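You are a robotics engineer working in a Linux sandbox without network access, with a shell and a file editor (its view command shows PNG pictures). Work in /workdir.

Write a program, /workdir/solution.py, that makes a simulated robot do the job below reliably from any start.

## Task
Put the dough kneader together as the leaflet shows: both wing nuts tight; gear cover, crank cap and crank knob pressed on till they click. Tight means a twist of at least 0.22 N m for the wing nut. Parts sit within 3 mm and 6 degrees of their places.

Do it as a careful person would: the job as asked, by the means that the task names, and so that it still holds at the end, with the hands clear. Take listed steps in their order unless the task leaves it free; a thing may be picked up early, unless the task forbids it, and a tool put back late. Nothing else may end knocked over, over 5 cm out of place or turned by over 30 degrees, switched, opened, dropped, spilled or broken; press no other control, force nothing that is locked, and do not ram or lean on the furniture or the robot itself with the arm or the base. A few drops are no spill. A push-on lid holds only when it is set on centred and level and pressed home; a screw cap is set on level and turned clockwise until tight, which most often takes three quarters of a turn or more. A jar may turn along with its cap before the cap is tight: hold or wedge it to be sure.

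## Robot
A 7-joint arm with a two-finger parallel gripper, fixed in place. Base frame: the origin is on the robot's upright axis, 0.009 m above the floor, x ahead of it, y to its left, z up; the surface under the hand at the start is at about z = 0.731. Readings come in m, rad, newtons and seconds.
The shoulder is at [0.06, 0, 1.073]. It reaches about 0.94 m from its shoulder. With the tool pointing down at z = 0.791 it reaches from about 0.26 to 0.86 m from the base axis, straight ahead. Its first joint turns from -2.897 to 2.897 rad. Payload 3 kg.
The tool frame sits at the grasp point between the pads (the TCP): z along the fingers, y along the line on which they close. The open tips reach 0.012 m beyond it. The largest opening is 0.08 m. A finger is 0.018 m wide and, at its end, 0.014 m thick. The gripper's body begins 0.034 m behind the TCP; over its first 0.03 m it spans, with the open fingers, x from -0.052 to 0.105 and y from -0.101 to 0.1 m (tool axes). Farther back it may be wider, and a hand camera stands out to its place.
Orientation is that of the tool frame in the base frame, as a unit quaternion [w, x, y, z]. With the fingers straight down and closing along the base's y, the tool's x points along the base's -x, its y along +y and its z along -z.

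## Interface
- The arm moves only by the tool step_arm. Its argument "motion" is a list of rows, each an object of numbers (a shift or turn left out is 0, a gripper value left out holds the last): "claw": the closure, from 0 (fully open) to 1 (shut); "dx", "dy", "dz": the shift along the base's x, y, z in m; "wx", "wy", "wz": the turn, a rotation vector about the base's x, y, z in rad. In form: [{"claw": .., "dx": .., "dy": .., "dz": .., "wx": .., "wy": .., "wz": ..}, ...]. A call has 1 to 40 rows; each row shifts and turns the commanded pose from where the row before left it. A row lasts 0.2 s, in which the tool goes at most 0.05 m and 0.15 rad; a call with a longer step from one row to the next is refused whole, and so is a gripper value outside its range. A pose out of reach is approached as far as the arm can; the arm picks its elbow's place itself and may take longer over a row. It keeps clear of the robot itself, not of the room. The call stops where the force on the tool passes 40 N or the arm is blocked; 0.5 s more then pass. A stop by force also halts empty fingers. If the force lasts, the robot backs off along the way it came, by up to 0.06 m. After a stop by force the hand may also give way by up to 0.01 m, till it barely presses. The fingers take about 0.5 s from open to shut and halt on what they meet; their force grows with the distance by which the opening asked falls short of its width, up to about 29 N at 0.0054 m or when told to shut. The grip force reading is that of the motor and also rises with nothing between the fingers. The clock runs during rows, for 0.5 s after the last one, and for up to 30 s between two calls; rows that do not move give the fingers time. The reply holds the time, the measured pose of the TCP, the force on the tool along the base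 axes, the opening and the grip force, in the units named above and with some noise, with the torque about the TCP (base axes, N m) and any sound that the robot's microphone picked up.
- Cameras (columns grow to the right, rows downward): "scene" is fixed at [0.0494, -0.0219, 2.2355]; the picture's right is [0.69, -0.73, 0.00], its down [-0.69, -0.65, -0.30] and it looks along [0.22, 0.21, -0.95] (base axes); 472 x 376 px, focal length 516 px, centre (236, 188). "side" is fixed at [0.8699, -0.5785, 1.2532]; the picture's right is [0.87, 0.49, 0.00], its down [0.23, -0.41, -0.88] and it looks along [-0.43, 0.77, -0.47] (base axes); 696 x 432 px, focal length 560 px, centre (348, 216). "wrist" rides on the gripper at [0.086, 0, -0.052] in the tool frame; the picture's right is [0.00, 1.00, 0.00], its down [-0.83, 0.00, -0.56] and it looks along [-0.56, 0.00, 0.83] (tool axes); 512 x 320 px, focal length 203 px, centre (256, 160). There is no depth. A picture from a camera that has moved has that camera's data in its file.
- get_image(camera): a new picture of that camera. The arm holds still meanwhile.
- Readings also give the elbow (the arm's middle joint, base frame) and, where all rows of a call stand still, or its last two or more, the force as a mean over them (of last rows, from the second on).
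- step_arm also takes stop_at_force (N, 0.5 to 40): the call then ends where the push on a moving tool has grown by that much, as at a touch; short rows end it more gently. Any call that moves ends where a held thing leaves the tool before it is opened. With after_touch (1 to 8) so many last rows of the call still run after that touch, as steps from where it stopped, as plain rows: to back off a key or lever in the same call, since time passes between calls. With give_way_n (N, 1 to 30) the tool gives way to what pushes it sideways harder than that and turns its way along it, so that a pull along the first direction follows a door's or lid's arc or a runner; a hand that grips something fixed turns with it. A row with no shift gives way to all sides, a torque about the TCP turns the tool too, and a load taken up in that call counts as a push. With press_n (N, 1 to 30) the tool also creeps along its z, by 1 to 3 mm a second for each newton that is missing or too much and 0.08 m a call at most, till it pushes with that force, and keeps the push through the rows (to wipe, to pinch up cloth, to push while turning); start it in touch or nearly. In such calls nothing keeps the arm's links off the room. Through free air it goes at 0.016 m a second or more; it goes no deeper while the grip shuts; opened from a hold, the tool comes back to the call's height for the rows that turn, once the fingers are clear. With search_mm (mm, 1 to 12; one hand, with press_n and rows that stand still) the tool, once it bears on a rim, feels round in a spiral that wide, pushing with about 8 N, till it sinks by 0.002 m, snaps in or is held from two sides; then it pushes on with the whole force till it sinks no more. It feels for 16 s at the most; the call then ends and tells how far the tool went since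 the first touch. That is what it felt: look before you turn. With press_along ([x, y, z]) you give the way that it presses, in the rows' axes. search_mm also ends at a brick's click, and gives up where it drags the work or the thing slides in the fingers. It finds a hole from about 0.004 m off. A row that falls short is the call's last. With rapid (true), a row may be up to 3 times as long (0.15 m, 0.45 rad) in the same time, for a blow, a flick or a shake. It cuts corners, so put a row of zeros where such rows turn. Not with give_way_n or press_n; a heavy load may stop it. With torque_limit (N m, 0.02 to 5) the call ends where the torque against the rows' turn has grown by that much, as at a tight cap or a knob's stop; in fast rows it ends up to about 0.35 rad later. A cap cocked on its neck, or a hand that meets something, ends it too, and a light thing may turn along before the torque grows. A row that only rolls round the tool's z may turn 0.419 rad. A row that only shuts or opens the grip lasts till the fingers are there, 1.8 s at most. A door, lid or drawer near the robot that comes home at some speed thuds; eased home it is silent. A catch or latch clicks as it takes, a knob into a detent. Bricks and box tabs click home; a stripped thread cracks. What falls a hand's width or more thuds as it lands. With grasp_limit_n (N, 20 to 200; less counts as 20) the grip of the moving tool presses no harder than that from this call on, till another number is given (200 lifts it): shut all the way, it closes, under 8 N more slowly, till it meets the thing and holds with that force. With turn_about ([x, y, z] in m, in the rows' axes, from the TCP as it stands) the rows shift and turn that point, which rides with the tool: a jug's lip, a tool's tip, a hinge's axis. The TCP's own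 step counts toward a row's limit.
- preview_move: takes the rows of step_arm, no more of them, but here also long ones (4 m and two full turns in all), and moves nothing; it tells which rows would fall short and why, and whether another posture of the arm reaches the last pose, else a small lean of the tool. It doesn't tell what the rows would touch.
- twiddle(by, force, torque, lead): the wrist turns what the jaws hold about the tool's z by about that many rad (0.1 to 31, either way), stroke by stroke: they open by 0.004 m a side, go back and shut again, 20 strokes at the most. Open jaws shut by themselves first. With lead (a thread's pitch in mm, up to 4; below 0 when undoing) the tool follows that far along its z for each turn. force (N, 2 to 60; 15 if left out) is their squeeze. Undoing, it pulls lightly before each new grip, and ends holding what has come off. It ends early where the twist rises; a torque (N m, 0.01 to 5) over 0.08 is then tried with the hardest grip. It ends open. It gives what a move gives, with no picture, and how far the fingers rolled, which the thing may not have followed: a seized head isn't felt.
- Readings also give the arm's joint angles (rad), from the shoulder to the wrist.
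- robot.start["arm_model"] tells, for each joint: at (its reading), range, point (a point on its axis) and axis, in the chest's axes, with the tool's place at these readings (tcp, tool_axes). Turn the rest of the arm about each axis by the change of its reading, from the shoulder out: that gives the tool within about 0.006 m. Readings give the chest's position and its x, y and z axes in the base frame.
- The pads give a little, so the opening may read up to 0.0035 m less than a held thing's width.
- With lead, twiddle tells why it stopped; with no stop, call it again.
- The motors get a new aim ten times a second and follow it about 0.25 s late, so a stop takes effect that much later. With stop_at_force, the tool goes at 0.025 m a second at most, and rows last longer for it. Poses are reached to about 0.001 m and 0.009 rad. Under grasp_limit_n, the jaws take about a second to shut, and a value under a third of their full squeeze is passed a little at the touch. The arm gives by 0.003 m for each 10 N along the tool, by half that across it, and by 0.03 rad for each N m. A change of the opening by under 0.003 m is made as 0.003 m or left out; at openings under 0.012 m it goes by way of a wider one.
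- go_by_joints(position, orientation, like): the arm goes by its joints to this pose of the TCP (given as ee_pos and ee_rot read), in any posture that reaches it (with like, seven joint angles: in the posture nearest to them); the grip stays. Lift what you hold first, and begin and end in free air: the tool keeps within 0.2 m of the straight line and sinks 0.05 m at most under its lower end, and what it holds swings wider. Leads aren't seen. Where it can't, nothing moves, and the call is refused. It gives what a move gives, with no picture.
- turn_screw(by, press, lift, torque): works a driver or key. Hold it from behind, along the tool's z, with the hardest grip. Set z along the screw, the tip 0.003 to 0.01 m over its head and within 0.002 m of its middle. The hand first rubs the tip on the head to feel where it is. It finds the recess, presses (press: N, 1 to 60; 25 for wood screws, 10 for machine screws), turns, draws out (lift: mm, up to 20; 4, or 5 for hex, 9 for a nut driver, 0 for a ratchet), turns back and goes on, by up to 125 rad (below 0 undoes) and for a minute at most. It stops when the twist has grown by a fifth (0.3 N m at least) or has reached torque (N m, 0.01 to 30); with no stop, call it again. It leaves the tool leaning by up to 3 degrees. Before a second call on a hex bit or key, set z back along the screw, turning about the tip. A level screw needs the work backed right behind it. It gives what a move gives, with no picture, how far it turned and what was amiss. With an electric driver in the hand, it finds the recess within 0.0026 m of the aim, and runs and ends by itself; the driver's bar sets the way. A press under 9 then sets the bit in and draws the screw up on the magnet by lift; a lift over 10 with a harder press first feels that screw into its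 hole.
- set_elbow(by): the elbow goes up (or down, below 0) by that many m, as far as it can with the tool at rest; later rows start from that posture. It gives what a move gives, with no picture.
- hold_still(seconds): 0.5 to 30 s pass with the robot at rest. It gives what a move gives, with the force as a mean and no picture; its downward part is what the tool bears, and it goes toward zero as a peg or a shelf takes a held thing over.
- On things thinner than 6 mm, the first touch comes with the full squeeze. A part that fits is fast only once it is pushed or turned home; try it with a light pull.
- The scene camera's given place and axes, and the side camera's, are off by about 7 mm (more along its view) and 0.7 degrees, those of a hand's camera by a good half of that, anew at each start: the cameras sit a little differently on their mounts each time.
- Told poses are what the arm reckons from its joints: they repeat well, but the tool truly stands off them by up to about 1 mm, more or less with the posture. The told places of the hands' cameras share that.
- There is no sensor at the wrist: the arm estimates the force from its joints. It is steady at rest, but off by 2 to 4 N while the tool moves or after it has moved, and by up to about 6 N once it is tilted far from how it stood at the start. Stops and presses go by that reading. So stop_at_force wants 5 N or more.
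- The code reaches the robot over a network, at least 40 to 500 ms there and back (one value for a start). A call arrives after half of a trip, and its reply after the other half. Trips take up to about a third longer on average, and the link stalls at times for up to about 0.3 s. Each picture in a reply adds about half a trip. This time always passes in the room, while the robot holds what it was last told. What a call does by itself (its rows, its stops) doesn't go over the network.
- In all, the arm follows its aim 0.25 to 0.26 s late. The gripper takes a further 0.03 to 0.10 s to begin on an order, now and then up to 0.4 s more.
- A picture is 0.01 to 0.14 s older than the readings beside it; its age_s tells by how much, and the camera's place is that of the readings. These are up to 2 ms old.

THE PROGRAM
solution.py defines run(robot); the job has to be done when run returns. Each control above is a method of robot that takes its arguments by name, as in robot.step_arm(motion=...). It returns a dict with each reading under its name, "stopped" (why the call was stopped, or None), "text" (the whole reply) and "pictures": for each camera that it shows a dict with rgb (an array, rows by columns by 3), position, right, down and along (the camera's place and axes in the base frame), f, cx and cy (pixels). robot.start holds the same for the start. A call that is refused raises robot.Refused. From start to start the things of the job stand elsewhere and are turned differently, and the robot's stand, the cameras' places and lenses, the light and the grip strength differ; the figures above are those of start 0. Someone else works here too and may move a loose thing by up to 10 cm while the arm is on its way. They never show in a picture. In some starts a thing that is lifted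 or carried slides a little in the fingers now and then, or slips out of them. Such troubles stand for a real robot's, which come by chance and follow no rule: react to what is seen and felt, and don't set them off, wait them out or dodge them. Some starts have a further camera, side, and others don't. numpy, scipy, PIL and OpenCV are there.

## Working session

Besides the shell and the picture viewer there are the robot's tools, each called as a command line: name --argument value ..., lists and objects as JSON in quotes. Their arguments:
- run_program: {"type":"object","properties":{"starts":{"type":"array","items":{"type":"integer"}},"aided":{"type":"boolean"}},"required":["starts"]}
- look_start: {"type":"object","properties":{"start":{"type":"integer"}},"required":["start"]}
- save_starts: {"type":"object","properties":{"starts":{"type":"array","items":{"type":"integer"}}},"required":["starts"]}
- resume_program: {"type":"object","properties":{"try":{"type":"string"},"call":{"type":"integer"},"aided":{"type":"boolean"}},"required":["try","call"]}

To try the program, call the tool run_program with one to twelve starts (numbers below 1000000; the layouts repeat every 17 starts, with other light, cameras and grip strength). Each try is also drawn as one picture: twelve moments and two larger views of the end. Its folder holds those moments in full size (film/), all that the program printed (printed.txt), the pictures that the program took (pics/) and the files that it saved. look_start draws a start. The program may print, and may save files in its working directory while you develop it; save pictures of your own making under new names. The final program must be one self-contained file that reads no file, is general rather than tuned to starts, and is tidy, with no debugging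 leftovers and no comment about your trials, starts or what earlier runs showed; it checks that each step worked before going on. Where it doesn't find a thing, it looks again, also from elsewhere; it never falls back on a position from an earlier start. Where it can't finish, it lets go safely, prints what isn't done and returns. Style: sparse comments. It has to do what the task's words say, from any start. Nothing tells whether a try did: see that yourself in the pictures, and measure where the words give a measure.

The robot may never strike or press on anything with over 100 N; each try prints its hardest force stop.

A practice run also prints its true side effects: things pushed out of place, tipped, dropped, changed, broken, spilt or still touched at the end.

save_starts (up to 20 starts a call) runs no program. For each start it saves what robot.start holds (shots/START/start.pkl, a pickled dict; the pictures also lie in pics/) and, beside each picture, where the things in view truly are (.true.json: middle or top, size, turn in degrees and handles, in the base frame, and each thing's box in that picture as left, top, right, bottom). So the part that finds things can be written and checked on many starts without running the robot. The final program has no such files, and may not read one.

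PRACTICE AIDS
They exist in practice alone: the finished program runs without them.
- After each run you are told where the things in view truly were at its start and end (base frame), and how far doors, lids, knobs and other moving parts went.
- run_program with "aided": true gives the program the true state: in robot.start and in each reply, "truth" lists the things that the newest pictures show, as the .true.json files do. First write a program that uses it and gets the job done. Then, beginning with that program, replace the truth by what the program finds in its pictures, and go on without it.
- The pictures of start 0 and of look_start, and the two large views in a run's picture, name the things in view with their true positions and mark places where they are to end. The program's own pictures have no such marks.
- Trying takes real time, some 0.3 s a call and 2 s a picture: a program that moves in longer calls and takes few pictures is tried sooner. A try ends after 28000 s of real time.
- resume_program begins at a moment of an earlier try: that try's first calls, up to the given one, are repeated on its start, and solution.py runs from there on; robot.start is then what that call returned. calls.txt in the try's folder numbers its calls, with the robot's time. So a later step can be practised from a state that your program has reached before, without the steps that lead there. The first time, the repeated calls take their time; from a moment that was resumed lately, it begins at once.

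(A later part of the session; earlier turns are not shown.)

```bash
cd /workdir && ls runs/051_start132 && cat runs/051_start132/log.txt | head -120 && wc -l src/*
```

```text
calls.txt
film
film.png
log.txt
pics
printed.txt
solution.py
state_-1.pkl
state_0.pkl
state_1.pkl
state_10.pkl
state_11.pkl
state_12.pkl
state_2.pkl
state_3.pkl
state_4.pkl
state_5.pkl
state_6.pkl
state_7.pkl
state_8.pkl
state_9.pkl
state_survey.pkl
texts.txt
base [417.88 505.7  736.5 ] yaw 147.2 tilt [ 0. -0.] 0.8665632711639527
bridge [389.52  -9.77  20.3 ] yaw 90.0 tilt [ 0. -0.] 0.97
bowl [-406.87   66.7     8.3 ] yaw 37.3 tilt [0. 0.] 0.89
cover [363.37 180.94   4.1 ] yaw -13.2 tilt [-6.6 -0.4] 0.94
sleeve [-204.9   114.46    7.98] yaw 36.1 tilt [0. 0.] 1.05
sleeve [-204.91   49.53    7.55] yaw 30.0 tilt [0. 0.] 1.03
dripper [  96.99 -136.27   -0.41] yaw 55.0 tilt [0. 0.] 0.96
blade [-177.92 -159.5     5.01] yaw 143.7 tilt [4.8 9.2] 0.96
crank [321.84 -62.43   8.63] yaw -90.6 tilt [ 0. -0.] 0.96
gear [316.08  86.17   7.91] yaw 32.0 tilt [ 0. -0.] 0.80
knob [200.28 -20.07  13.25] yaw 57.6 tilt [0. 0.] 1.01
bush [319.56 -17.05   9.08] yaw 55.9 tilt [11.6  0.4] 0.95
cap [259.88 -20.15   9.18] yaw 51.6 tilt [0. 0.] 0.98
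nut [ -71.5  -130.56   -0.49] yaw 117.5 tilt [0. 0.] 0.98
nut [157.93 -95.94   6.91] yaw -101.6 tilt [ 12.2 -87.9] 0.89
rod [-269.88 -125.16    8.06] yaw 35.6 tilt [0. 0.] 0.72
shaft [-205.    -15.51    8.29] yaw 60.5 tilt [0. 0.] 0.98
pinion [275.52 220.32  -0.3 ] yaw 34.8 tilt [ 0. -0.] 0.89
washer [ 205.13 -139.88   15.54] yaw 26.0 tilt [0. 0.] 0.99
washer [ 260.03 -139.82   16.58] yaw 31.0 tilt [ 0. -0.] 0.97
  closeup base [-0.25 -0.12 -0.3 ] yaw -0.1 tilt [0. 0.] 0.96
  closeup gear [-0.37  0.53  0.11] yaw 0.2 tilt [ 0. -0.] 1.15
   keyed [  5.9  -10.47 -26.83  16.81   0.44 -15.92  27.71  11.35  -5.01 -21.38  22.26] [0.85 0.85 0.85 0.85]
  closeup rod [-0.24 -0.11 -0.56] yaw -13.7 tilt [0. 0.] 0.88
== state survey call 62 pic 28 t 142.1 cpu 74 MB 267 19:42:20
None
  grasp cover 300.0 None False
  closeup cover [-0.09  0.77 -0.19] yaw -0.1 tilt [-0.  0.] 1.00
  grasp cover 300.0 None False
  grasp cover 300.0 None False
  drag [373.96 181.44  55.65] yaw 75.0 tilt [36.9 -9.9] [-39.26  -7.65   0.  ] 9.5 roll 0.19 0.04419761038873256
  closeup cover [1.35 5.84 0.45] yaw -3.2 tilt [-0.1  0.4] 0.10
  rescan cover [385.57 182.73  40.4 ] yaw -178.6 tilt [98.7 -2.7] 0.44 [0.1  0.18 0.4  0.3  0.29 0.29 0.44]
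  closeup cover [ 5.48 12.83 -9.53] yaw 4.6 tilt [ 0.2 -0.6] 0.35
  rescan cover [392.28 232.74   0.04] yaw -1.6 tilt [ 0. -0.] 1.04 [0.35 1.04 0.38 0.3  0.81 0.33 0.39]
  closeup cover [ 0.37  0.67 -0.34] yaw -0.1 tilt [ 0. -0.] 1.04
  rescan cover [392.69 233.44  -0.33] yaw -1.7 tilt [ 0. -0.] 1.04 [1.04 1.04 0.49 0.46 0.84 0.47 0.35]
  grasp cover 300.0 None False
  grasp cover 300.0 None False
TROUBLE the cover can't be reached 
  closeup cover [-0.13 -0.17  0.19] yaw -0.0 tilt [ 0. -0.] 1.04
  rescan cover [392.58 233.31  -0.16] yaw -1.7 tilt [ 0. -0.] 1.04 [1.04 1.04 0.48 0.41 0.84 0.47 0.37]
  grasp cover 300.0 None False
  grasp cover 300.0 None False
TROUBLE the cover can't be reached 
  closeup cover [ 0.05  0.25 -0.05] yaw 0.1 tilt [ 0. -0.] 1.05
  rescan cover [392.83 233.88  31.12] yaw -63.3 tilt [-150.7   96.2] 0.86 [1.05 1.05 0.49 0.47 0.86 0.48 0.38]
  grasp cover 300.0 None False
  grasp cover 300.0 None False
TROUBLE the cover can't be reached 
  closeup cover [-0.3   0.51 -0.37] yaw -0.2 tilt [ 0. -0.] 0.85
  rescan cover [392.5  233.38  31.47] yaw -63.4 tilt [-150.7   96.2] 0.85 [0.85 1.04 0.47 0.46 0.83 0.47 0.37]
  grasp cover 300.0 None False
  grasp cover 300.0 None False
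TROUBLE the cover can't be reached 
  closeup cover [ 0.15 -0.2   0.15] yaw -0.0 tilt [ 0. -0.] 0.86
  rescan cover [414.1  233.04  31.59] yaw 117.8 tilt [-151.4   94.4] 0.86 [0.86 1.04 0.46 0.45 0.86 0.46 0.35]
  grasp cover 300.0 None False
  grasp cover 300.0 None False
TROUBLE the cover can't be reached 
  closeup cover [-0.17  0.19  0.15] yaw 0.2 tilt [ 0. -0.] 0.86
  rescan cover [414.29 233.24  31.44] yaw 116.6 tilt [-150.2   96.3] 0.86 [0.86 1.05 0.51 0.48 0.83 0.48 0.38]
  grasp cover 300.0 None False
  grasp cover 300.0 None False
TROUBLE the cover can't be reached 
  grasp blade -2.7 [  0.   0. -49.] yaw 15.0 tilt [ 0. -0.] cost 0.0 roll 0.36 lean 10 w 22 True
  grasp crank -1.7 [  0.   -0.  -14.5] yaw -180.0 tilt [0. 0.] cost 0.0 roll 0.54 lean 0 w 22 True
  grasp gear -2.1 [  0.    0.  -21.5] yaw -15.0 tilt [ 0. -0.] cost 0.0 roll 0.84 lean 0 w 22 True
  grasp knob -0.3 [  0.   0. -27.] yaw -113.8 tilt [0. 0.] cost 0.0 roll 1.77 lean 0 w 26 True
  grasp bush -2.3 [  0.   0. -21.] yaw -65.9 tilt [0. 0.] cost 0.0 roll 1.07 lean 12 w 26 True
  grasp cap 0.7 [ -0.81   0.   -14.23] yaw -91.3 tilt [0. 8.] cost 2.4 roll 1.36 lean 8 w 18 True
  grasp nut 16.7 [  0.  -0. -20.] yaw 71.1 tilt [0. 0.] cost 5.0 roll -0.87 lean 0 w 36 False
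  closeup nut [-0.29  0.14 -0.3 ] yaw -0.4 tilt [ 0. -0.] 1.00
  grasp nut 16.8 [ -0.   0. -20.] yaw 71.1 tilt [0. 0.] cost 5.0 roll -0.87 lean 0 w 36 False
  grasp nut 11.6 [ -0.  -0. -20.] yaw -90.0 tilt [ 0. -0.] cost 1.0 roll 1.94 lean 0 w 36 False
  in place nut [ 0.29  0.29 -0.03] yaw 0.2 tilt [ 0. -0.] 1.14
  closed 10.0 0.0351 [ 1.4 -1.3  0.7] [ 0.13 -0.06  0.41] yaw -0.0 tilt [-0.   0.1]
   track [ 0.12 -0.12  0.07] yaw 0.2 tilt [-0.2 -0.9] [0.63 0.62 0.63 0.25 0.63 0.61] 0.0351
  spot [ 532.35 -115.4     0.3 ] yaw 33.5 tilt [0. 0.] 2.4 hand lean 1
  grasp nut -2.2 [ -0.   0. -14.] yaw 0.0 tilt [ 0. -0.] cost 0.0 roll -0.16 lean 0 w 16 True
  grasp nut 88.4 [17.62 -0.02  0.38] yaw -108.9 tilt [   0.  -123.7] cost 23.0 roll -1.13 lean 35 w 36 False
  closeup nut [ 0.26 -0.22  0.19] yaw 0.0 tilt [-0.  0.] 1.01
  rescan nut [158.11 -95.95   7.21] yaw -100.3 tilt [ 12.  -90.3] 1.02 [1.01 0.51 1.01 1.01 1.01 1.02 1.01 1.02 0.51]
  grasp nut 74.8 [14.27  0.03 -2.73] yaw -108.9 tilt [   0.  -121.2] cost 32.6 roll -1.14 lean 30 w 36 False
  grasp nut 66.9 [18.02  0.02 -0.57] yaw -108.9 tilt [   0.  -121.2] cost 25.6 roll -1.14 lean 30 w 36 False
   tight [-5.   -0.08  8.65] yaw -0.0 tilt [0. 0.]
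  in place nut [-0.07 -0.01 -0.06] yaw -0.0 tilt [ 0. -0.] 1.26
  closed -0.1 0.0339 [-1.1 -1.4  5.9] [ 1.07  0.14 -1.47] yaw 0.3 tilt [0.1 0.1]
   track [0.12 0.08 0.23] yaw -0.6 tilt [-0.  -0.3] [0.73 0.73 0.73 0.36 0.73 0.73] 0.0339
  spot [-530.35 -120.71    9.27] yaw 104.4 tilt [-50.6  77.8] 8.1 hand lean 29
   tight [-4.53  0.    8.3 ] yaw -0.0 tilt [0. 0.]
  closeup nut [ 0.12 -1.08  0.25] yaw -0.2 tilt [-3.4 -0. ] 0.98
  rescan nut [-529.73 -120.49    7.57] yaw -74.2 tilt [-50.7  73.8] 0.98 [0.98 0.38 0.98 0.98 0.98 0.98 0.98 0.98 0.35]
  grasp nut 29.3 [14.    0.   -6.11] yaw 71.1 tilt [  0.  -89.5] cost 5.0 roll 1.39 lean 0 w 36 False
  grasp nut 29.3 [14.    0.   -6.11] yaw 71.1 tilt [  0.  -89.5] cost 5.0 roll 1.39 lean 0 w 36 False
  in place nut [-0.24  0.11 -0.08] yaw -0.2 tilt [ 0. -0.] 1.13
  closed 10.0 0.0339 [2.1 0.4 1.1] [ 0.15 -0.34  0.25] yaw 0.1 tilt [-0.1  0. ]
   track [ 0.14 -0.1   0.48] yaw 0.7 tilt [-0.2  1.4] [0.63 0.63 0.63 0.27 0.63 0.64] 0.0339
  spot [-524.91 -119.1    21.76] yaw -45.1 tilt [-20.2   9.3] 11.1 hand lean 66
   tight [-29.1    0.    13.02] yaw -0.0 tilt [0. 0.]
  closeup nut [ 2.84 -5.67  7.6 ] yaw -8.2 tilt [-0.9  3.3] 0.04
  rescan nut [-524.07 -130.66    7.36] yaw 104.8 tilt [ 52.2 -75.5] 0.37 [0.04 0.24 0.33 0.33 0.34 0.32 0.31 0.37 0.35]
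  searched nut [('[-534.61 -132.57   10.94] yaw -22.2 tilt [111.3 -47.2]', '0.98'), ('[-537.76 -134.79   -3.49] yaw 126.5 tilt [17.  10.6]', '0.68')]
  closeup nut [-0.01  0.8   0.45] yaw 0.2 tilt [-0.  -0.3] 0.95
  rescan nut [-534.94 -133.3    11.39] yaw -22.5 tilt [111.1 -47.9] 0.95 [0.95 0.39 0.98 0.98 0.99 0.99 0.99 0.55 0.49]
  grasp nut 54.6 [ 6.55  0.1  -7.77] yaw -90.0 tilt [   0.  -103.7] cost 13.9 roll -1.24 lean 22 w 36 False
  grasp nut 54.6 [ 6.55  0.1  -7.77] yaw -90.0 tilt [   0.  -103.7] cost 13.9 roll -1.24 lean 22 w 36 False
   tight [ 6.62 -0.33 16.4 ] yaw -0.0 tilt [ 0. -0.]
  in place nut [ 0.31  0.41 -0.12] yaw -0.4 tilt [ 0. -0.] 1.13
  closed 3.5 0.0347 [1.7 0.  2. ] [0.56 0.13 0.12] yaw -0.0 tilt [-0.3  0.2]
   track [ 0.13 -0.37  0.18] yaw -1.6 tilt [-0.1 -0.4] [0.6  0.59 0.6  0.22 0.6  0.59] 0.0347
  spot [-503.35 -118.52   34.39] yaw 123.5 tilt [-16.6  28. ] 22.1 hand lean 72
   tight [-23.72   0.     7.88] yaw 0.0 tilt [ 0. -0.]
  closeup nut [ 2.81 -1.34 -1.86] yaw -22.1 tilt [ -3.4 -13.5] 0.04
  rescan nut [-501.85 -128.09    7.52] yaw 93.7 tilt [ 26.8 -79.8] 0.35 [0.04 0.31 0.27 0.27 0.31 0.28 0.27 0.35 0.27]
  searched nut [('[-510.61 -127.94    8.38] yaw 117.4 tilt [ 67.4 -62.2]', '1.03'), ('[-514.91 -134.04   -7.73] yaw 107.5 tilt [0. 0.]', '0.60')]
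  closeup nut [0.02 0.7  0.39] yaw -0.0 tilt [ 0. -0.] 0.92
  rescan nut [-511.05 -128.04    7.72] yaw 117.4 tilt [ 67.5 -62.2] 0.92 [0.92 0.38 0.5  0.92 0.92 0.47 0.92 0.92 0.46]
  grasp nut 30.1 [14.    0.   -5.91] yaw 71.1 tilt [  0.  -90.4] cost 5.0 roll -1.55 lean 0 w 36 False
  grasp nut 30.1 [14.    0.   -5.91] yaw 71.1 tilt [  0.  -90.4] cost 5.0 roll -1.55 lean 0 w 36 False
   129 src/a_base.py
   138 src/b_shapes.py
   151 src/c_parts.py
   176 src/d_vision.py
   252 src/e_find.py
   229 src/f_arm.py
   295 src/g_bench.py
   354 src/h_handle.py
   392 src/i_job.py
  2116 total
```

```bash
cd /workdir && cat src/h_handle.py src/i_job.py
```

```text
# ---------------------------------------------------------------- taking and leaving things

class Grip:
    """A place to pinch (mm). The pads meet the part at z, with the grasp point further back;
    the tips have to stay above the height ledge."""

    def __init__(self, z, back, width, count=24, phase=0.0, x=0, r=0, y=0, slope=0.0, ledge=-99, cost=0):
        self.back, self.width, self.ledge, self.cost = back * MM, width * MM, ledge * MM, cost
        self.frames = [shift(x * MM) @ spin(phase + k * TURN / count) @ pose(vec(r, y, z) * MM, (slope, 0, 0))
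                       for k in range(count)]
        if abs(slope) > 1:
            self.frames += [frame @ spin(np.pi) for frame in self.frames]


GRIPS = dict(
    bowl=[Grip(81, 4, 4, y=-80, slope=0.17), Grip(81, 4, 4, y=80, slope=-0.17)],
    shaft=[Grip(114, 4, 10, 6, np.pi / 6), Grip(55, 7, 10, 6, np.pi / 6, cost=8), Grip(16, 6, 22, cost=12)],
    blade=[Grip(43, 6, 22), Grip(12, 6, 4, 3, r=26, cost=12), Grip(12, 6, 4, 3, np.pi, r=-26, cost=12)],
    sleeve=[Grip(94, 4, 20), Grip(55, 6, 20, cost=8), Grip(15, 6, 20, cost=12)],
    bridge=[Grip(4, 4, 58, 2), Grip(4, 8, 58, 2, cost=1)], washer=[Grip(0.8, 6.2, 16)],
    bush=[Grip(12.5, 8.5, 26), Grip(8, 6, 16, slope=np.pi / 2, cost=4)],
    nut=[Grip(6, 8, 16, 2), Grip(7.5, 7, 15, slope=np.pi / 2, cost=12)]
    + [Grip(14, 6, 35.5, 2, np.pi / 2 + skew, cost=1 + 12 * abs(skew)) for skew in (0, -0.33, 0.33)],
    gear=[Grip(14, 7.5, 22, ledge=8), Grip(5, 8, 48, cost=8)],
    pinion=[Grip(28, 5, 15), Grip(31, 8, 15, cost=1), Grip(43, 7, 10, 6, np.pi / 6, cost=3), Grip(53, 8, 7, cost=12),
            Grip(12, 6, 24, cost=8), Grip(28.5, 7, 57, slope=np.pi / 2, cost=8)],
    cover=[Grip(z, 6, 58, 2, x=x, cost=abs(x - 10) / 10 + (22 - z) / 5) for x in (-18, 10, 40) for z in (22, 8)]
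    + [Grip(15.7, 3, 31.5, 2, x=10, y=-24 * side, slope=side * np.pi / 2, cost=3) for side in (-1, 1)],
    dripper=[Grip(38, 8.5, 35), Grip(27, 6, 35, cost=4)], rod=[Grip(75, 8, 18), Grip(45, 8, 8, cost=8)],
    knob=[Grip(23, 4, 26), Grip(17, 6, 34, slope=np.pi / 2, cost=4)],
    crank=[Grip(7, 7.5, 22, 2), Grip(5, 8.5, 14, 2, x=36, cost=2), Grip(4, 5, 8, 2, x=36, slope=np.pi / 2, cost=3)],
    cap=[Grip(5.5, 8.5, 18), Grip(6, 7, 12, slope=np.pi / 2, cost=4)])
LEANS = np.radians((-45, -40, -35, -30, -22, -15, -8, 0, 8, 15, 22, 30, 35, 40, 45))
TILTS = Rotation.from_rotvec([(x, y, 0) for x in np.arange(-1, 1.01, 0.1) for y in np.arange(-1.25, 1.26, 0.05)
                              if np.hypot(x, y) < 1.26]).as_matrix()
FLATTEST = 0.3
MAKESHIFTS = [(-0.4, 0), (-0.2, 0), (0.2, 0), (0.4, 0), (0, -5 * MM), (0, 5 * MM)]
TIPPY = dict(shaft=12, sleeve=12, dripper=35, rod=35, washer=20, bridge=8)
BLOCKED = 100


def barred(strain):
    return strain if strain < BLOCKED else np.inf


class Grasp:
    """A hand at a thing, where the thing will then be in the hand, and how far up the pads it will reach."""

    def __init__(self, hand, hold, width, bite, cost):
        self.hand, self.hold, self.width, self.bite = hand, hold, width, bite
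        self.cost = cost + 20 * ramp(bite, 4 * MM, -1 * MM)
        self.opening = min(width + 0.014, 0.08)


def hands_at(grip, T):
    """Hands whose pads lie flat on the grip's faces, with a cost for leaning."""
    for at in (T @ frame for frame in grip.frames):
        upright = T[2, 2] > 0.9
        if abs(at[2, 1]) > 0.6:
            continue
        if not upright:
            at = at @ pose(turn=(0, np.arctan2(at[2, 0], at[2, 2]), 0))
        for lean in LEANS:
            cost = 6 * abs(lean) + bool(lean) if upright else 20 * at[2, 1] ** 2
            yield at @ pose(turn=(0, -lean, 0)), grip.cost + cost


def off_floor(hand, tips, floor):
    """The hand, moved so that its tips clear the floor, and how far it had to go up."""
    lack = max(floor - lowest(hand, tips), 0)
    if abs(hand[2, 0]) > 0.2:
        hand = hand @ shift(np.clip(lack / hand[2, 0], -5 * MM, 5 * MM))
    lack = max(floor - lowest(hand, tips), 0)
    return shift(z=lack) @ hand, lack


def bite_of(cloud, hand, width):
    x, y, z = apply(inv(hand), cloud).T
    touched = [(abs(x) < 9 * MM) & (abs(side * y - width / 2) < 2.5 * MM) for side in (-1, 1)]
    return 12 * MM + min(z[pad].max(initial=-1) for pad in touched)


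def leaving_pose(thing, hold):
    """The best pose in which a hand can leave its load on the level z = 0, and how far from good it is."""
    kind, hands = thing.kind, np.r_[TILTS, [hold[:3, :3].T]]
    hand_ups = hands[:, 2]
    ups = hand_ups @ hold[:3, :3]
    bottoms = (ups @ kind.shape.cloud.T).min(1)
    drops = np.zeros(len(hands))
    for boxes, gap in ((finger_boxes(0.04), 1 * MM), (BODY, 5 * MM)):
        low = (boxes * hand_ups[:, None, None]).min(2).sum(2).min(1)
        drops = np.maximum(drops, gap - low + hand_ups @ hold[:3, 3] + bottoms)
    rests = vec(*[norm(tilt_of(rest)) for rest in kind.rests[kind.name in ("dripper", "rod"):]])
    off = abs(np.arccos(ups[:, 2:].clip(-1, 1)) - rests) / np.where(rests, 0.7, min(kind.tipping, 0.7))
    costs = ((0.4 * off + 0.9 * off.clip(0, 1.1) ** 3 + (0.9 + 0.2 * thing.set_downs) * (rests - rests.min())).min(1)
             + (drops / 0.035) ** 2 + 0.2 * abs(hand_ups[:, 1]) + 9 * (hand_ups[:, 2] < FLATTEST))
    k = costs.argmin()
    T = pose(turn=Rotation.from_matrix(hands[k] @ hold[:3, :3]).as_rotvec())
    return pose((*-apply(T, kind.middle)[:2], drops[k] - bottoms[k])) @ T, costs[k]


class Handler(Bench):
    def strain(self, points, T, opening):
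        """How awkward it is to bring the hand to T; BLOCKED or more if it can't be done."""
        if not in_reach(T) or T[2, 2] < FLATTEST:
            return 10 * BLOCKED
        corners, above = apply(T, BODY_CORNERS), T @ shift(z=0.045)
        gap = (corners[:, 2] - self.ground.floor(corners)).min() - 1 * MM
        for hand in [T, T @ shift(z=0.02)] + [shift(z=z) @ above for z in (0, 0.04, 0.08)]:
            gap = min(gap, room(points, reachable(hand), hand_boxes(opening)))
            if gap < -1 * MM:
                return BLOCKED * (1 + ramp(gap, 0, -0.02))
        forearm, half = Forearm(T), opening / 2 + 0.015
        way_down = np.array([((-0.015, -half, 0), (0.015, half, 0.2))])
        gap = min(gap, forearm.room(points, self.table + 0.015) / 2 - 3 * MM,
                  room(points, standing(above[:3, 3], yaw_of(T)), way_down))
        kink = max(ramp(forearm.bend, 0.3, -0.05), ramp(abs(forearm.roll - 0.785), 2.55, 2.9))
        kink *= ramp(T[2, 2], 0.99, 0.92)
        return (BLOCKED * (ramp(gap, 3 * MM, -1 * MM) ** 3 + kink ** 2) + 3 * ramp(gap, 0.02, 0) ** 2
                + 12 * ramp(leeway(points, T, self.table), 0.02, -0.01) ** 2
                + 0.1 * (roll_of(T) - 0.5) ** 2 + 2 * abs(radius(T[:3, 3]) - 0.5))

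    def grasps_of(self, thing, makeshifts):
        """A makeshift is a sideways tilt, which the thing follows as the fingers shut, and a step back."""
        kind, T, cloud = thing.kind, thing.T, thing.cloud
        if not kind.period:
            T = T @ spin(np.arctan2(T[2, 1], T[2, 0]))
        bottom = cloud[:, 2].min()
        propped = kind.name in ("washer", "bridge") and 12 * MM < bottom - self.table < 24 * MM
        for grip in GRIPS[kind.name]:
            tips = finger_boxes(grip.width + 0.014)
            under = np.vstack([box_corners(*box) for box in tips[::3]])
            least = max(bottom - propped * 8 * MM, T[2, 3] + grip.ledge if T[2, 2] > 0.9 else 0, self.table)
            for at, cost in hands_at(grip, T):
                if propped and kind.name == "washer":
                    cost += 20 * abs(at[:3, 1] @ self.base.T[:3, 1])
                for twist, step in makeshifts:
                    tipping = at @ pose(turn=(np.clip(twist, -0.016 / grip.width, 0.016 / grip.width), 0, 0)) @ inv(at)
                    hand = tipping @ at @ shift(step, 0, grip.back)
                    floor = max(least, self.ground.floor(apply(hand, under)).max()) + 1 * MM
                    hand, raised = off_floor(hand, tips, floor)
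                    square = inv(tipping) @ hand
                    if (raised < 0.0135 - grip.back and abs((inv(at) @ square)[0, 3]) < 8 * MM and in_reach(hand)
                            and room(cloud, square, hand_boxes(grip.width + 5 * MM)) > 0):
                        bite = bite_of(cloud, hand, grip.width) if raised else 0.01
                        if bite > -1.5 * MM:
                            yield Grasp(hand, inv(square) @ thing.T, grip.width, bite,
                                        cost + (2 * raised + abs(step)) / MM + 40 * abs(twist))

    def choose_grasp(self, thing, goals, points):
        """The best grasp, and whether it can take the thing straight to one of the goals."""
        others, name, best = self.obstacles(thing), thing.kind.name, ((None, False), 3 * BLOCKED)

        @functools.cache
        def taking(grasp):
            if room(points, grasp.hand, finger_boxes(grasp.width)) < -1 * MM:
                return np.inf
            return barred(self.strain(points, grasp.hand, grasp.opening))

        def effort(plan):
            grasp, direct = plan
            if taking(grasp) == np.inf:
                return np.inf
            if not direct:
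                return taking(grasp) + 20 * leaving_pose(thing, grasp.hold)[1]
            placing = cheapest(goals, lambda goal: self.strain(others, goal @ inv(grasp.hold), grasp.width + 0.008))
            return taking(grasp) + barred(placing[1])

        for makeshifts in ([(0, 0)], MAKESHIFTS):
            plans = []
            for grasp in self.grasps_of(thing, makeshifts):
                cost = grasp.cost + 8 * sum(alike(grasp.hand, T, 0.01, 0.3) for T in thing.misses) ** 2
                plans.append(((grasp, False), cost + 10 + TIPPY.get(name, 0)))
                if grasp.hold[2, 2] > FLATTEST and (name != "nut" or grasp.hold[2, 2] > 0.999 and grasp.width < 0.02):
                    plans.append(((grasp, True), cost + 50 * (1 - grasp.hold[2, 2]) - 3))
            best = min(best, cheapest(plans, effort), key=second)
            if best[1] < 35:
                break
        log('  grasp', thing.kind.name, '%.1f' % best[1], (g := best[0][0]) and '%s cost %.1f roll %.2f lean %.0f w %.0f' % (show(g.hold), g.cost, roll_of(g.hand), np.degrees(norm(tilt_of(g.hand))), g.width * 1000), best[0][1])
        return best[0]

    def in_place(self, thing, view):
        """False if one picture shows that the thing is not where it should be."""
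        kind = thing.kind
        T, edges = fit(kind.shape, thing.T, self.seeing([view], thing), (2, 2, 0.2, 0, 0, 1))
        log('  in place', thing.kind.name, show(inv(thing.T) @ T), '%.2f' % (edges / thing.kind.typical))
        doubt = (3.5 if kind.name == "bowl" else 2) * MM
        return not edges or edges > 0.55 * kind.typical and alike(T, thing.T, doubt, 0.1)

    def take(self, thing, grasp):
        arm = self.arm
        depth = apply(grasp.hold, thing.kind.shape.cloud)[:, 2].max()
        above = reachable(grasp.hand @ shift(z=min(depth, 0.03) + 0.027))
        thing.misses.append(grasp.hand)
        self.travel(above, grasp.opening)
        self.mind_forearm(self.obstacles(), grasp.hand)
        if norm(thing.middle - self.doubted) > 2 * MM and not self.in_place(thing, arm.look()):
            self.doubted, thing.misses = thing.middle, []
            raise Trouble(f"the {thing.kind.name} has moved")
        arm.settle(grasp.hand, tolerance=0.5 * MM)
        if not alike(arm.hand, grasp.hand, 3 * MM, 0.05):
            log('  blocked', show(inv(grasp.hand) @ arm.hand), extra(arm))
            tips = np.outer((1, -1), (0, grasp.opening / 2 + 7 * MM, 0)) - 12 * MM * UP
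            self.felt = np.r_[self.felt, apply(arm.hand, tips)]
            arm.line(above)
            raise Trouble("something is in the way of the fingers")
        if grasp.bite < 2 * MM:
            arm.press(5)
        elif arm.stopped:
            arm.line(shift(z=0.5 * MM) @ arm.hand)
        arm.jaws(0)
        log('  closed', '%.1f' % (grasp.bite * 1000), arm.width, arm.force, show(inv(grasp.hand) @ arm.hand))
        if arm.width < max(grasp.width - 6 * MM, 1 * MM) or arm.width > grasp.width + 3 * MM:
            arm.jaws(grasp.opening)
            arm.line(above)
            raise Trouble("the fingers missed the part")
        self.held, self.felt, arm.loaded = thing, self.felt[:0], True
        thing.fallen, thing.misses, thing.not_at = False, [], []
        self.hold = self.pinch = pose((inv(arm.hand) @ grasp.hand)[:3, 3] * (1, 0, 1)) @ grasp.hold
        arm.follow([reachable(shift(z=z * MM) @ arm.aim) for z in (2, 5, 9, 14, 20, 29, 41, 55, 55)])
        self.track()

    def track(self):
        """Sees how the load sits in the hand now."""
        kind, (view,) = self.held.kind, self.seeing([self.arm.look()], self.held)
        slack = (0.3, 0.5, 4, 0.7, 2, 6 if kind.period or kind.name == "bowl" else 0)
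        fine, coarse = (1.5, 1, 0.7, 0.7), (3, 2, 1, 0.7)
        starts = [(self.pinch, fine, 0.03), (self.pinch, np.geomspace(10, 0.7, 8), 0.02), (self.hold, fine, 0.01)]
        starts += [(shift(z=z * MM) @ self.hold, coarse, 0) for z in (-7, -3, 3)]
        tries = [(*fit(kind.shape, view.hand @ hold, [view], slack, sigmas, view.hand), bonus)
                 for hold, sigmas, bonus in starts]
        T, edges, _ = max(tries, key=lambda found: found[1] + found[2])
        log('   track', show(inv(view.hand) @ T @ inv(self.pinch)), np.array([t[1] for t in tries]), self.arm.width)
        if edges > 0.45 * kind.typical:
            self.hold = inv(view.hand) @ T
        return view

    def let_go(self):
        arm, thing = self.arm, self.held
        arm.ease()
        depth = apply(self.hold, thing.kind.shape.cloud)[:, 2].max()
        thing.T, self.held, arm.loaded = arm.hand @ self.hold, None, False
        arm.follow([arm.hand] * 3, min(arm.width + 0.01, 0.08))
        arm.withdraw(min(depth, 0.03) + 0.03)

    def grounded(self, thing):
        """The thing's pose, lowered onto the table."""
        return shift(z=self.ground.floor(thing.middle) - thing.cloud[:, 2].min()) @ thing.T

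    def free_spot(self, points):
        """A pose for the load on a bare part of the table, where it can be taken again."""
        kind, ground = self.held.kind, self.ground
        rest = leaving_pose(self.held, self.hold)[0]
        cloud, grip = apply(rest, kind.shape.cloud), GRIPS[kind.name][0]
        span = norm(cloud[:, :2]).max() + 0.03 * ramp(rest[2, 2], 1, 0.9) + cloud[:, 2].min()
        mess = maximum_filter(cv2.GaussianBlur(ground.mess, (0, 0), 1), int(2 * (0.7 * span + 0.025) / ground.CELL))
        spots, mess = ground.grid[::8, ::8].reshape(-1, 3), mess[::8, ::8].ravel()
        spots = np.c_[spots[:, :2], ground.floor(spots)]
        gaps = cKDTree(points[:, :2]).query(spots[:, :2])[0] - span
        costs = (10 * mess + 20 * ramp(gaps, 0.08, 0.01) ** 2 + 2 * norm(spots - self.arm.hand[:3, 3])
                 + 100 * ramp(abs(norm(spots[:, :2] - SHOULDER[:2]) - 0.55), 0.22, 0.4))
< truncated lines 264-455 >
...e(kind, thing.T, views, 3)
                T = levelled(kind, T, views)
                if kind.name == seat.name or thing.merit > 0.6 and norm((T - thing.T)[:3, 3]) < 3 * MM:
                    thing.T = keyed(kind, T, views) if kind.name == "pinion" else T
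                log('  review', kind.name, show(inv(self.base.T) @ thing.T), '%.2f' % thing.merit)
        self.reviewed = seat

    def handy(self, thing, points):
        goals = [(standing(self.base.T[:3, 3] + 0.2 * UP, yaw), 0) for yaw in (0, 2, 4)]
        grasp, direct = self.choose_grasp(thing, goals, points)
        return direct and grasp.hold[2, 2] > 0.98

    def gather(self):
        """Moves the parts that will be hard to take, or are not upright, while there is room for it."""
        order = [seat.name for seat in STEPS]
        to_come = [apply(self.nominal(seat), SHAPES[seat.name].cloud) for seat in STEPS]
        for thing in (thing for thing in self.things if thing.kind.name not in ("base", "bowl", *TIPPY)):
            turn = order.index(thing.kind.name)
            earlier = [other for other in self.things if other.kind.name in order[:turn]]
            by_then = thinned(np.vstack([self.obstacles(thing, *earlier)] + to_come[:turn]))
            for _ in range(7):
                if thing.T is None or not thing.fallen and self.handy(thing, by_then):
                    break
                try:
                    if not self.held:
                        self.locate(thing)
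                        if self.handy(thing, by_then):
                            break
                        self.seize(thing, [])
                    if self.held:
                        self.put_down(thinned(np.vstack([self.obstacles()] + to_come)))
                except Trouble as trouble:
                    self.recover(trouble)

    def height(self, goal):
        return (self.arm.hand @ self.hold)[2, 3] - goal[2, 3]

    def rub(self, circle, turn, rows=24):
        """Works the part about its place under a light push."""
        centre = self.arm.aim @ self.hold
        path = [pose(heading(0.9 * k) * circle * size) @ centre @ spin(turn * size * np.sin(0.4 * k)) @ inv(self.hold)
                for k, size in enumerate(np.sqrt(abs(np.sin(np.arange(rows + 1) * np.pi / rows))))]
        self.arm.follow(path + path[-1:] * 2, press_n=5, press_along=[0, 0, -1])

    def hover(self, seat):
        """Brings the load over its seat; gives the way of seating it and the pose to aim for."""
        arm = self.arm
        for doubtful in (True, False):
            points = self.obstacles()
            ways = [((way, goal), way.toll - 2 * (seat.name == "nut") * roll_of(goal @ inv(self.hold))
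                     + self.strain(points, shift(z=way.loose) @ goal @ inv(self.hold), arm.width + 0.01))
                    for way in seat.ways() for goal in self.goals(seat)[0]]
            way, goal = min(ways, key=second)[0]
            self.travel(shift(z=seat.entry + 0.025) @ goal @ inv(self.hold))
            if self.in_place(self.part("bridge") or self.base, self.track()) or not doubtful:
                return way, goal
            self.review(seat, self.part(seat.mate))

    def insert(self, seat, goal):
        """Lowers the part onto its seat, feeling round where it catches."""
        arm, offset = self.arm, self.goals(seat)[1]

        def aimed(height, miss=np.zeros(3)):
            lead = offset * ramp(height, seat.entry - 0.022, seat.entry - 0.006)
            return pose(miss + lead) @ goal @ shift(z=height) @ inv(self.hold)

        tips = np.outer((1, -1), (POST_X * MM * (seat.name == "bridge"), 0, 0))
        arm.settle(aimed(seat.entry + 3 * MM), apply(self.hold, tips))
        self.track()
        arm.settle(aimed(seat.entry + 3 * MM), apply(self.hold, tips))
        log('  settled', show(inv(goal) @ arm.hand @ self.hold), offset * 1000)
        centre, misses, deepest = np.zeros(3), 0, seat.entry
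        for _ in range(9):
            heights = [self.height(goal)]
            while heights[-1] > seat.loose - 2 * MM:
                heights.append(heights[-1] - (5 if seat.loose + 0.01 < heights[-1] < seat.entry - 0.018 else 2) * MM)
            miss = centre + spiral(misses)
            arm.follow([aimed(max(z, seat.loose - 2 * MM), miss) for z in heights + heights[-1:]], stop_at_force=7)
            log('  lower', _, show(inv(goal) @ arm.hand @ self.hold), arm.force, extra(arm)[:40])
            if self.height(goal) > seat.snug and misses % 2 == 0:
                self.rub(seat.rub[0] * MM * (1 + misses / 12), seat.rub[1])
                log('  rub', show(inv(goal) @ arm.hand @ self.hold), arm.force, extra(arm))
            elif seat.push > 20 and 0 < self.height(goal) - seat.snug < 2.5 * MM:
                arm.press(18)
                log('  firm', show(inv(goal) @ arm.hand @ self.hold), arm.force, extra(arm))
            if self.height(goal) < seat.snug or misses % 2 == 1:
                self.track()
            if self.height(goal) < seat.snug or arm.clicked:
                return
            misses += 1
            if self.height(goal) < deepest - 3 * MM:
                centre, misses, deepest = miss, 0, self.height(goal)
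            lifted = self.height(goal) + 2 * MM
            arm.follow([aimed(lifted, miss)] * 2 + [aimed(lifted, centre + spiral(misses))] * 2)
        arm.line(aimed(seat.entry + 0.02), 5 * MM)
        raise Trouble(f"the {seat.name} does not go in")

    def push_home(self, seat, goal):
        arm = self.arm
        if seat.name == "bridge":
            self.rub(seat.rub[0] * MM, seat.rub[1])
        elif seat.name in ("gear", "crank"):
            askew = wrap(yaw_of(inv(self.base.T) @ arm.hand @ self.hold), np.pi)
            arm.line(arm.aim @ self.hold @ spin(-askew) @ inv(self.hold), torque_limit=0.5)
        for force in (12, 18, 24, 30) if seat.push > 20 else [seat.push]:
            if force and not arm.clicked and (seat.clicks or force < 13 or self.height(goal) > 0.5 * MM):
                arm.press(force)
                log('  press', force, show(inv(goal) @ arm.hand @ self.hold), arm.force, extra(arm))

    def thumb(self, thing, opening=0.0):
        """Presses on the top of a part with the fingertips; True if it clicks."""
        arm, points = self.arm, self.obstacles(thing)
        place = vec(*apply(thing.T, UP * thing.kind.shape.bounds[1, 2])[:2], thing.top[2] + 17 * MM)
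        hand = min((standing(place, yaw_of(self.base.T) + k * TURN / 4) for k in range(4)),
                   key=lambda T: self.strain(points, T, opening))
        self.travel(shift(z=0.025) @ hand, opening)
        arm.clicked = False
        arm.settle(hand)
        arm.rise(-0.01, 2 * MM, stop_at_force=7)
        for force in (16, 24, 30, 30):
            if not arm.clicked:
                arm.press(force, 10)
                log('  thumb', force, show(inv(hand) @ arm.hand), arm.force, extra(arm))
        arm.ease()
        arm.withdraw(0.04)
        return arm.clicked

    def align_crank(self):
        """Pressing turns the crank a little; the fingers close in on its knob to bring it back in line."""
        arm, knob, seat = self.arm, self.part("knob"), STEPS[-2]
        for _ in range(3):
            self.review(seat, knob)
            place = apply(self.nominal(seat), UP * 27 * MM)
            if abs(apply(inv(self.base.T), knob.middle)[1]) < 1.2 * MM:
                return
            hand = min((standing(place, yaw_of(self.base.T) + yaw) for yaw in (0, np.pi)),
                       key=lambda T: self.strain(self.obstacles(), T, 0.06))
            self.travel(shift(z=0.03) @ hand, 0.06)
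            arm.settle(hand)
            for opening in (44, 39, 34, 30.5, 26.5, 50):
                arm.jaws(opening * MM)
            arm.withdraw(0.04)

    def reseat(self):
        """After a pop, presses the clipped parts till one of them clicks."""
        for _ in range(3):
            if self.arm.popped:
                self.arm.popped = False
                if not any(self.thumb(thing) for thing in map(self.part, ("cap", "cover", "knob")) if thing):
                    print("A pop was heard, but nothing clicked when pressed again.")

    def watch_nut(self, nut, seat):
        """The height of the nut above its seat."""
        bridge, view = self.part("bridge"), self.arm.look()
        T, _ = fit(bridge.kind.shape, bridge.T, self.seeing([view], bridge), (1, 1, 0, 0, 0, 0.5))
        self.move(self.base, T @ inv(bridge.T) @ self.base.T)
        self.seeing([view], nut)
        nut.T, edges = max((fit(nut.kind.shape, shift(z=z * MM) @ nut.T @ spin(angle), [view], (0.2, 0.2, 2, 0, 0, 20))
                            for z in (0, -1) for angle in np.arange(10) * np.pi / 10), key=second)
        log('   nut', show(inv(self.nominal(seat)) @ nut.T), '%.2f' % edges)
        if edges < 0.3:
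            raise Trouble("the nut came off its post")
        return nut.T[2, 3] - self.nominal(seat)[2, 3]

    def roll(self, angle, step, **options):
        count = int(np.ceil(abs(angle) / step))
        path = [self.arm.aim @ spin(angle * min(k / count, 1)) for k in range(1, count + 2)]
        return self.arm.follow(path, **options)

    def tighten(self, seat):
        """Starts the held nut, spins it down by its wings and twists it tight."""
        arm, nut = self.arm, self.held
        self.roll(STROKE[1] + 0.1 - roll_of(arm.aim), 0.14, press_n=5)
        nut.T, nut.fitted = at_level(self.nominal(seat), (arm.hand @ self.hold)[2, 3]), True
        self.held, arm.loaded = None, False
        for _ in range(30):
            arm.follow([arm.hand] * 2, 0.05)
            self.roll(2.2 - roll_of(arm.aim), 0.4, rapid=True)
            gap = self.watch_nut(nut, seat)
            roll = STROKE[0] - (STROKE[0] - roll_of(nut.T) + 0.2) % np.pi
            hand = standing(nut.T[:3, 3] + 15 * MM * UP, bearing(nut.T[:3, 3]) + roll)
            arm.follow(swing(arm.aim, hand, 0.005, 0.4) + [hand] * 2, rapid=True)
            arm.trust(0.6)
            angle = max(STROKE[1] - roll, -np.pi - 0.4)
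            if gap > 1.2 * MM:
                arm.follow([hand] * 2, 0.019)
                self.roll(angle, 0.4, rapid=True, torque_limit=0.45)
            else:
                arm.follow([hand] * 4, 0)
                if not self.roll(angle, 0.1, torque_limit=0.4):
                    self.roll(-0.12, 0.04)
                twist = arm.torque[2]
                log('   twist', arm.torque, arm.force, extra(arm))
                arm.jaws(0.05)
                log('   open', arm.torque)
                if twist - arm.torque[2] > 0.33:
                    nut.T = standing(nut.T[:3, 3], yaw_of(arm.hand) + 0.45)
                    return arm.rise(0.03)
        arm.rise(0.03)
        raise Lost("the nut does not get tight")

    def recover(self, trouble):
        """Notes where a load was lost."""
        log('TROUBLE', trouble, extra(self.arm))
        if isinstance(trouble, Lost):
            raise trouble
        print(f"Setback: {trouble}.")
        thing = self.held
        if thing and not self.arm.loaded:
            thing.T, self.held = self.arm.hand @ self.hold, None
            thing.T, thing.merit, thing.fallen = self.grounded(thing), 0, True
            thing.leads = [(self.nominal(seat), 1) for seat in STEPS if seat.name == thing.kind.name
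                           and norm((self.nominal(seat) - thing.T)[:2, 3]) < 0.015]
            self.arm.line(reachable(shift(z=0.04) @ self.arm.aim))
        self.reviewed = None

    def attempt(self, seat, thing, following):
        if not seat.near(self.reviewed):
            self.review(seat, self.part(seat.mate))
        if not self.held:
            self.fetch(thing, [(shift(z=way.loose) @ goal, way.toll)
                               for way in seat.ways() for goal in self.goals(seat)[0]])
        way, goal = self.hover(seat)
        self.arm.clicked = False
        self.insert(way, goal)
        self.push_home(way, goal)
        if seat.name == "nut":
            self.tighten(seat)
        else:
            self.let_go()
            thing.leads, thing.T, thing.fitted = [(thing.T, 1)], goal, True
        if seat.clicks and not self.arm.clicked:
            self.thumb(thing)
        self.review(seat, thing, self.part(following.mate) if seat.near(following) else None)
        if seat.name == "bush" and (thing.T - goal)[2, 3] > 1.2 * MM:
            self.thumb(thing, 0.016)
            self.review(seat, thing, self.part(seat.mate))
        seen = self.sits_right(seat, thing)
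        if not (self.arm.clicked if seat.clicks else seen or seat.name == "nut"):
            raise Trouble(f"the {seat.name} does not sit right")

    def sits_right(self, seat, thing):
        """The crank is judged at its hub, since its arm sags within the play of the pinion."""
        spot, cloud = thing.kind.middle, thing.kind.shape.cloud
        if seat.name == "crank":
            spot, cloud = np.zeros(3), cloud[norm(cloud) < 0.022]
        miss = apply(thing.T, spot) - apply(self.goals(seat)[0][0], spot)
        cant = norm(np.cross(tilt_of(inv(thing.T)), cloud - spot)).max()
        log('  PLACED', seat.name, miss * 1000, np.degrees(norm(tilt_of(thing.T))), thing.merit)
        return thing.merit > 0.5 and max(norm(miss), cant) < 3 * MM

    def mount(self, seat, following=None):
        """A part that will not go in is set down now and then, for a fresh grip."""
        thing = self.part(seat.name, fitted=False)
        for setbacks in range(9):
            try:
                if self.held and setbacks in (3, 6):
                    self.put_down(self.obstacles())
                return self.attempt(seat, thing, following)
            except Trouble as trouble:
                thing.fallen, thing.fitted = thing.fallen or thing.fitted, False
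                self.recover(trouble)
        raise Lost(f"the {seat.name} could not be fitted")

    def retire(self):
        """Sets down what is still held and takes the hand clear."""
        if self.held and self.arm.loaded:
            self.put_down(self.obstacles())
        self.arm.line(reachable(shift(z=0.06) @ self.arm.aim))


def run(robot):
    job, to_do = Job(robot), list(STEPS)
    try:
        job.survey()
        log(save_state(job, 'survey'))
        job.gather()
        while to_do:
            log('STEP', len(STEPS) - len(to_do), to_do[0].name, save_state(job, len(STEPS) - len(to_do) - 1))
            job.mount(*to_do[:2])
            job.reseat()
            to_do.pop(0)
        log('STEP 19 align', save_state(job, 18))
        job.align_crank()
        job.reseat()
    except (Trouble, robot.Refused) as trouble:
        print(f"Stopped: {trouble}.")
        log('FAILED\n', trouble)
    with contextlib.suppress(Trouble, robot.Refused):
        job.retire()
    print("Not fitted: " + ", ".join(seat.name for seat in to_do) if to_do else "The kneader is put together.")
    log('' if to_do else 'ALL DONE')
```

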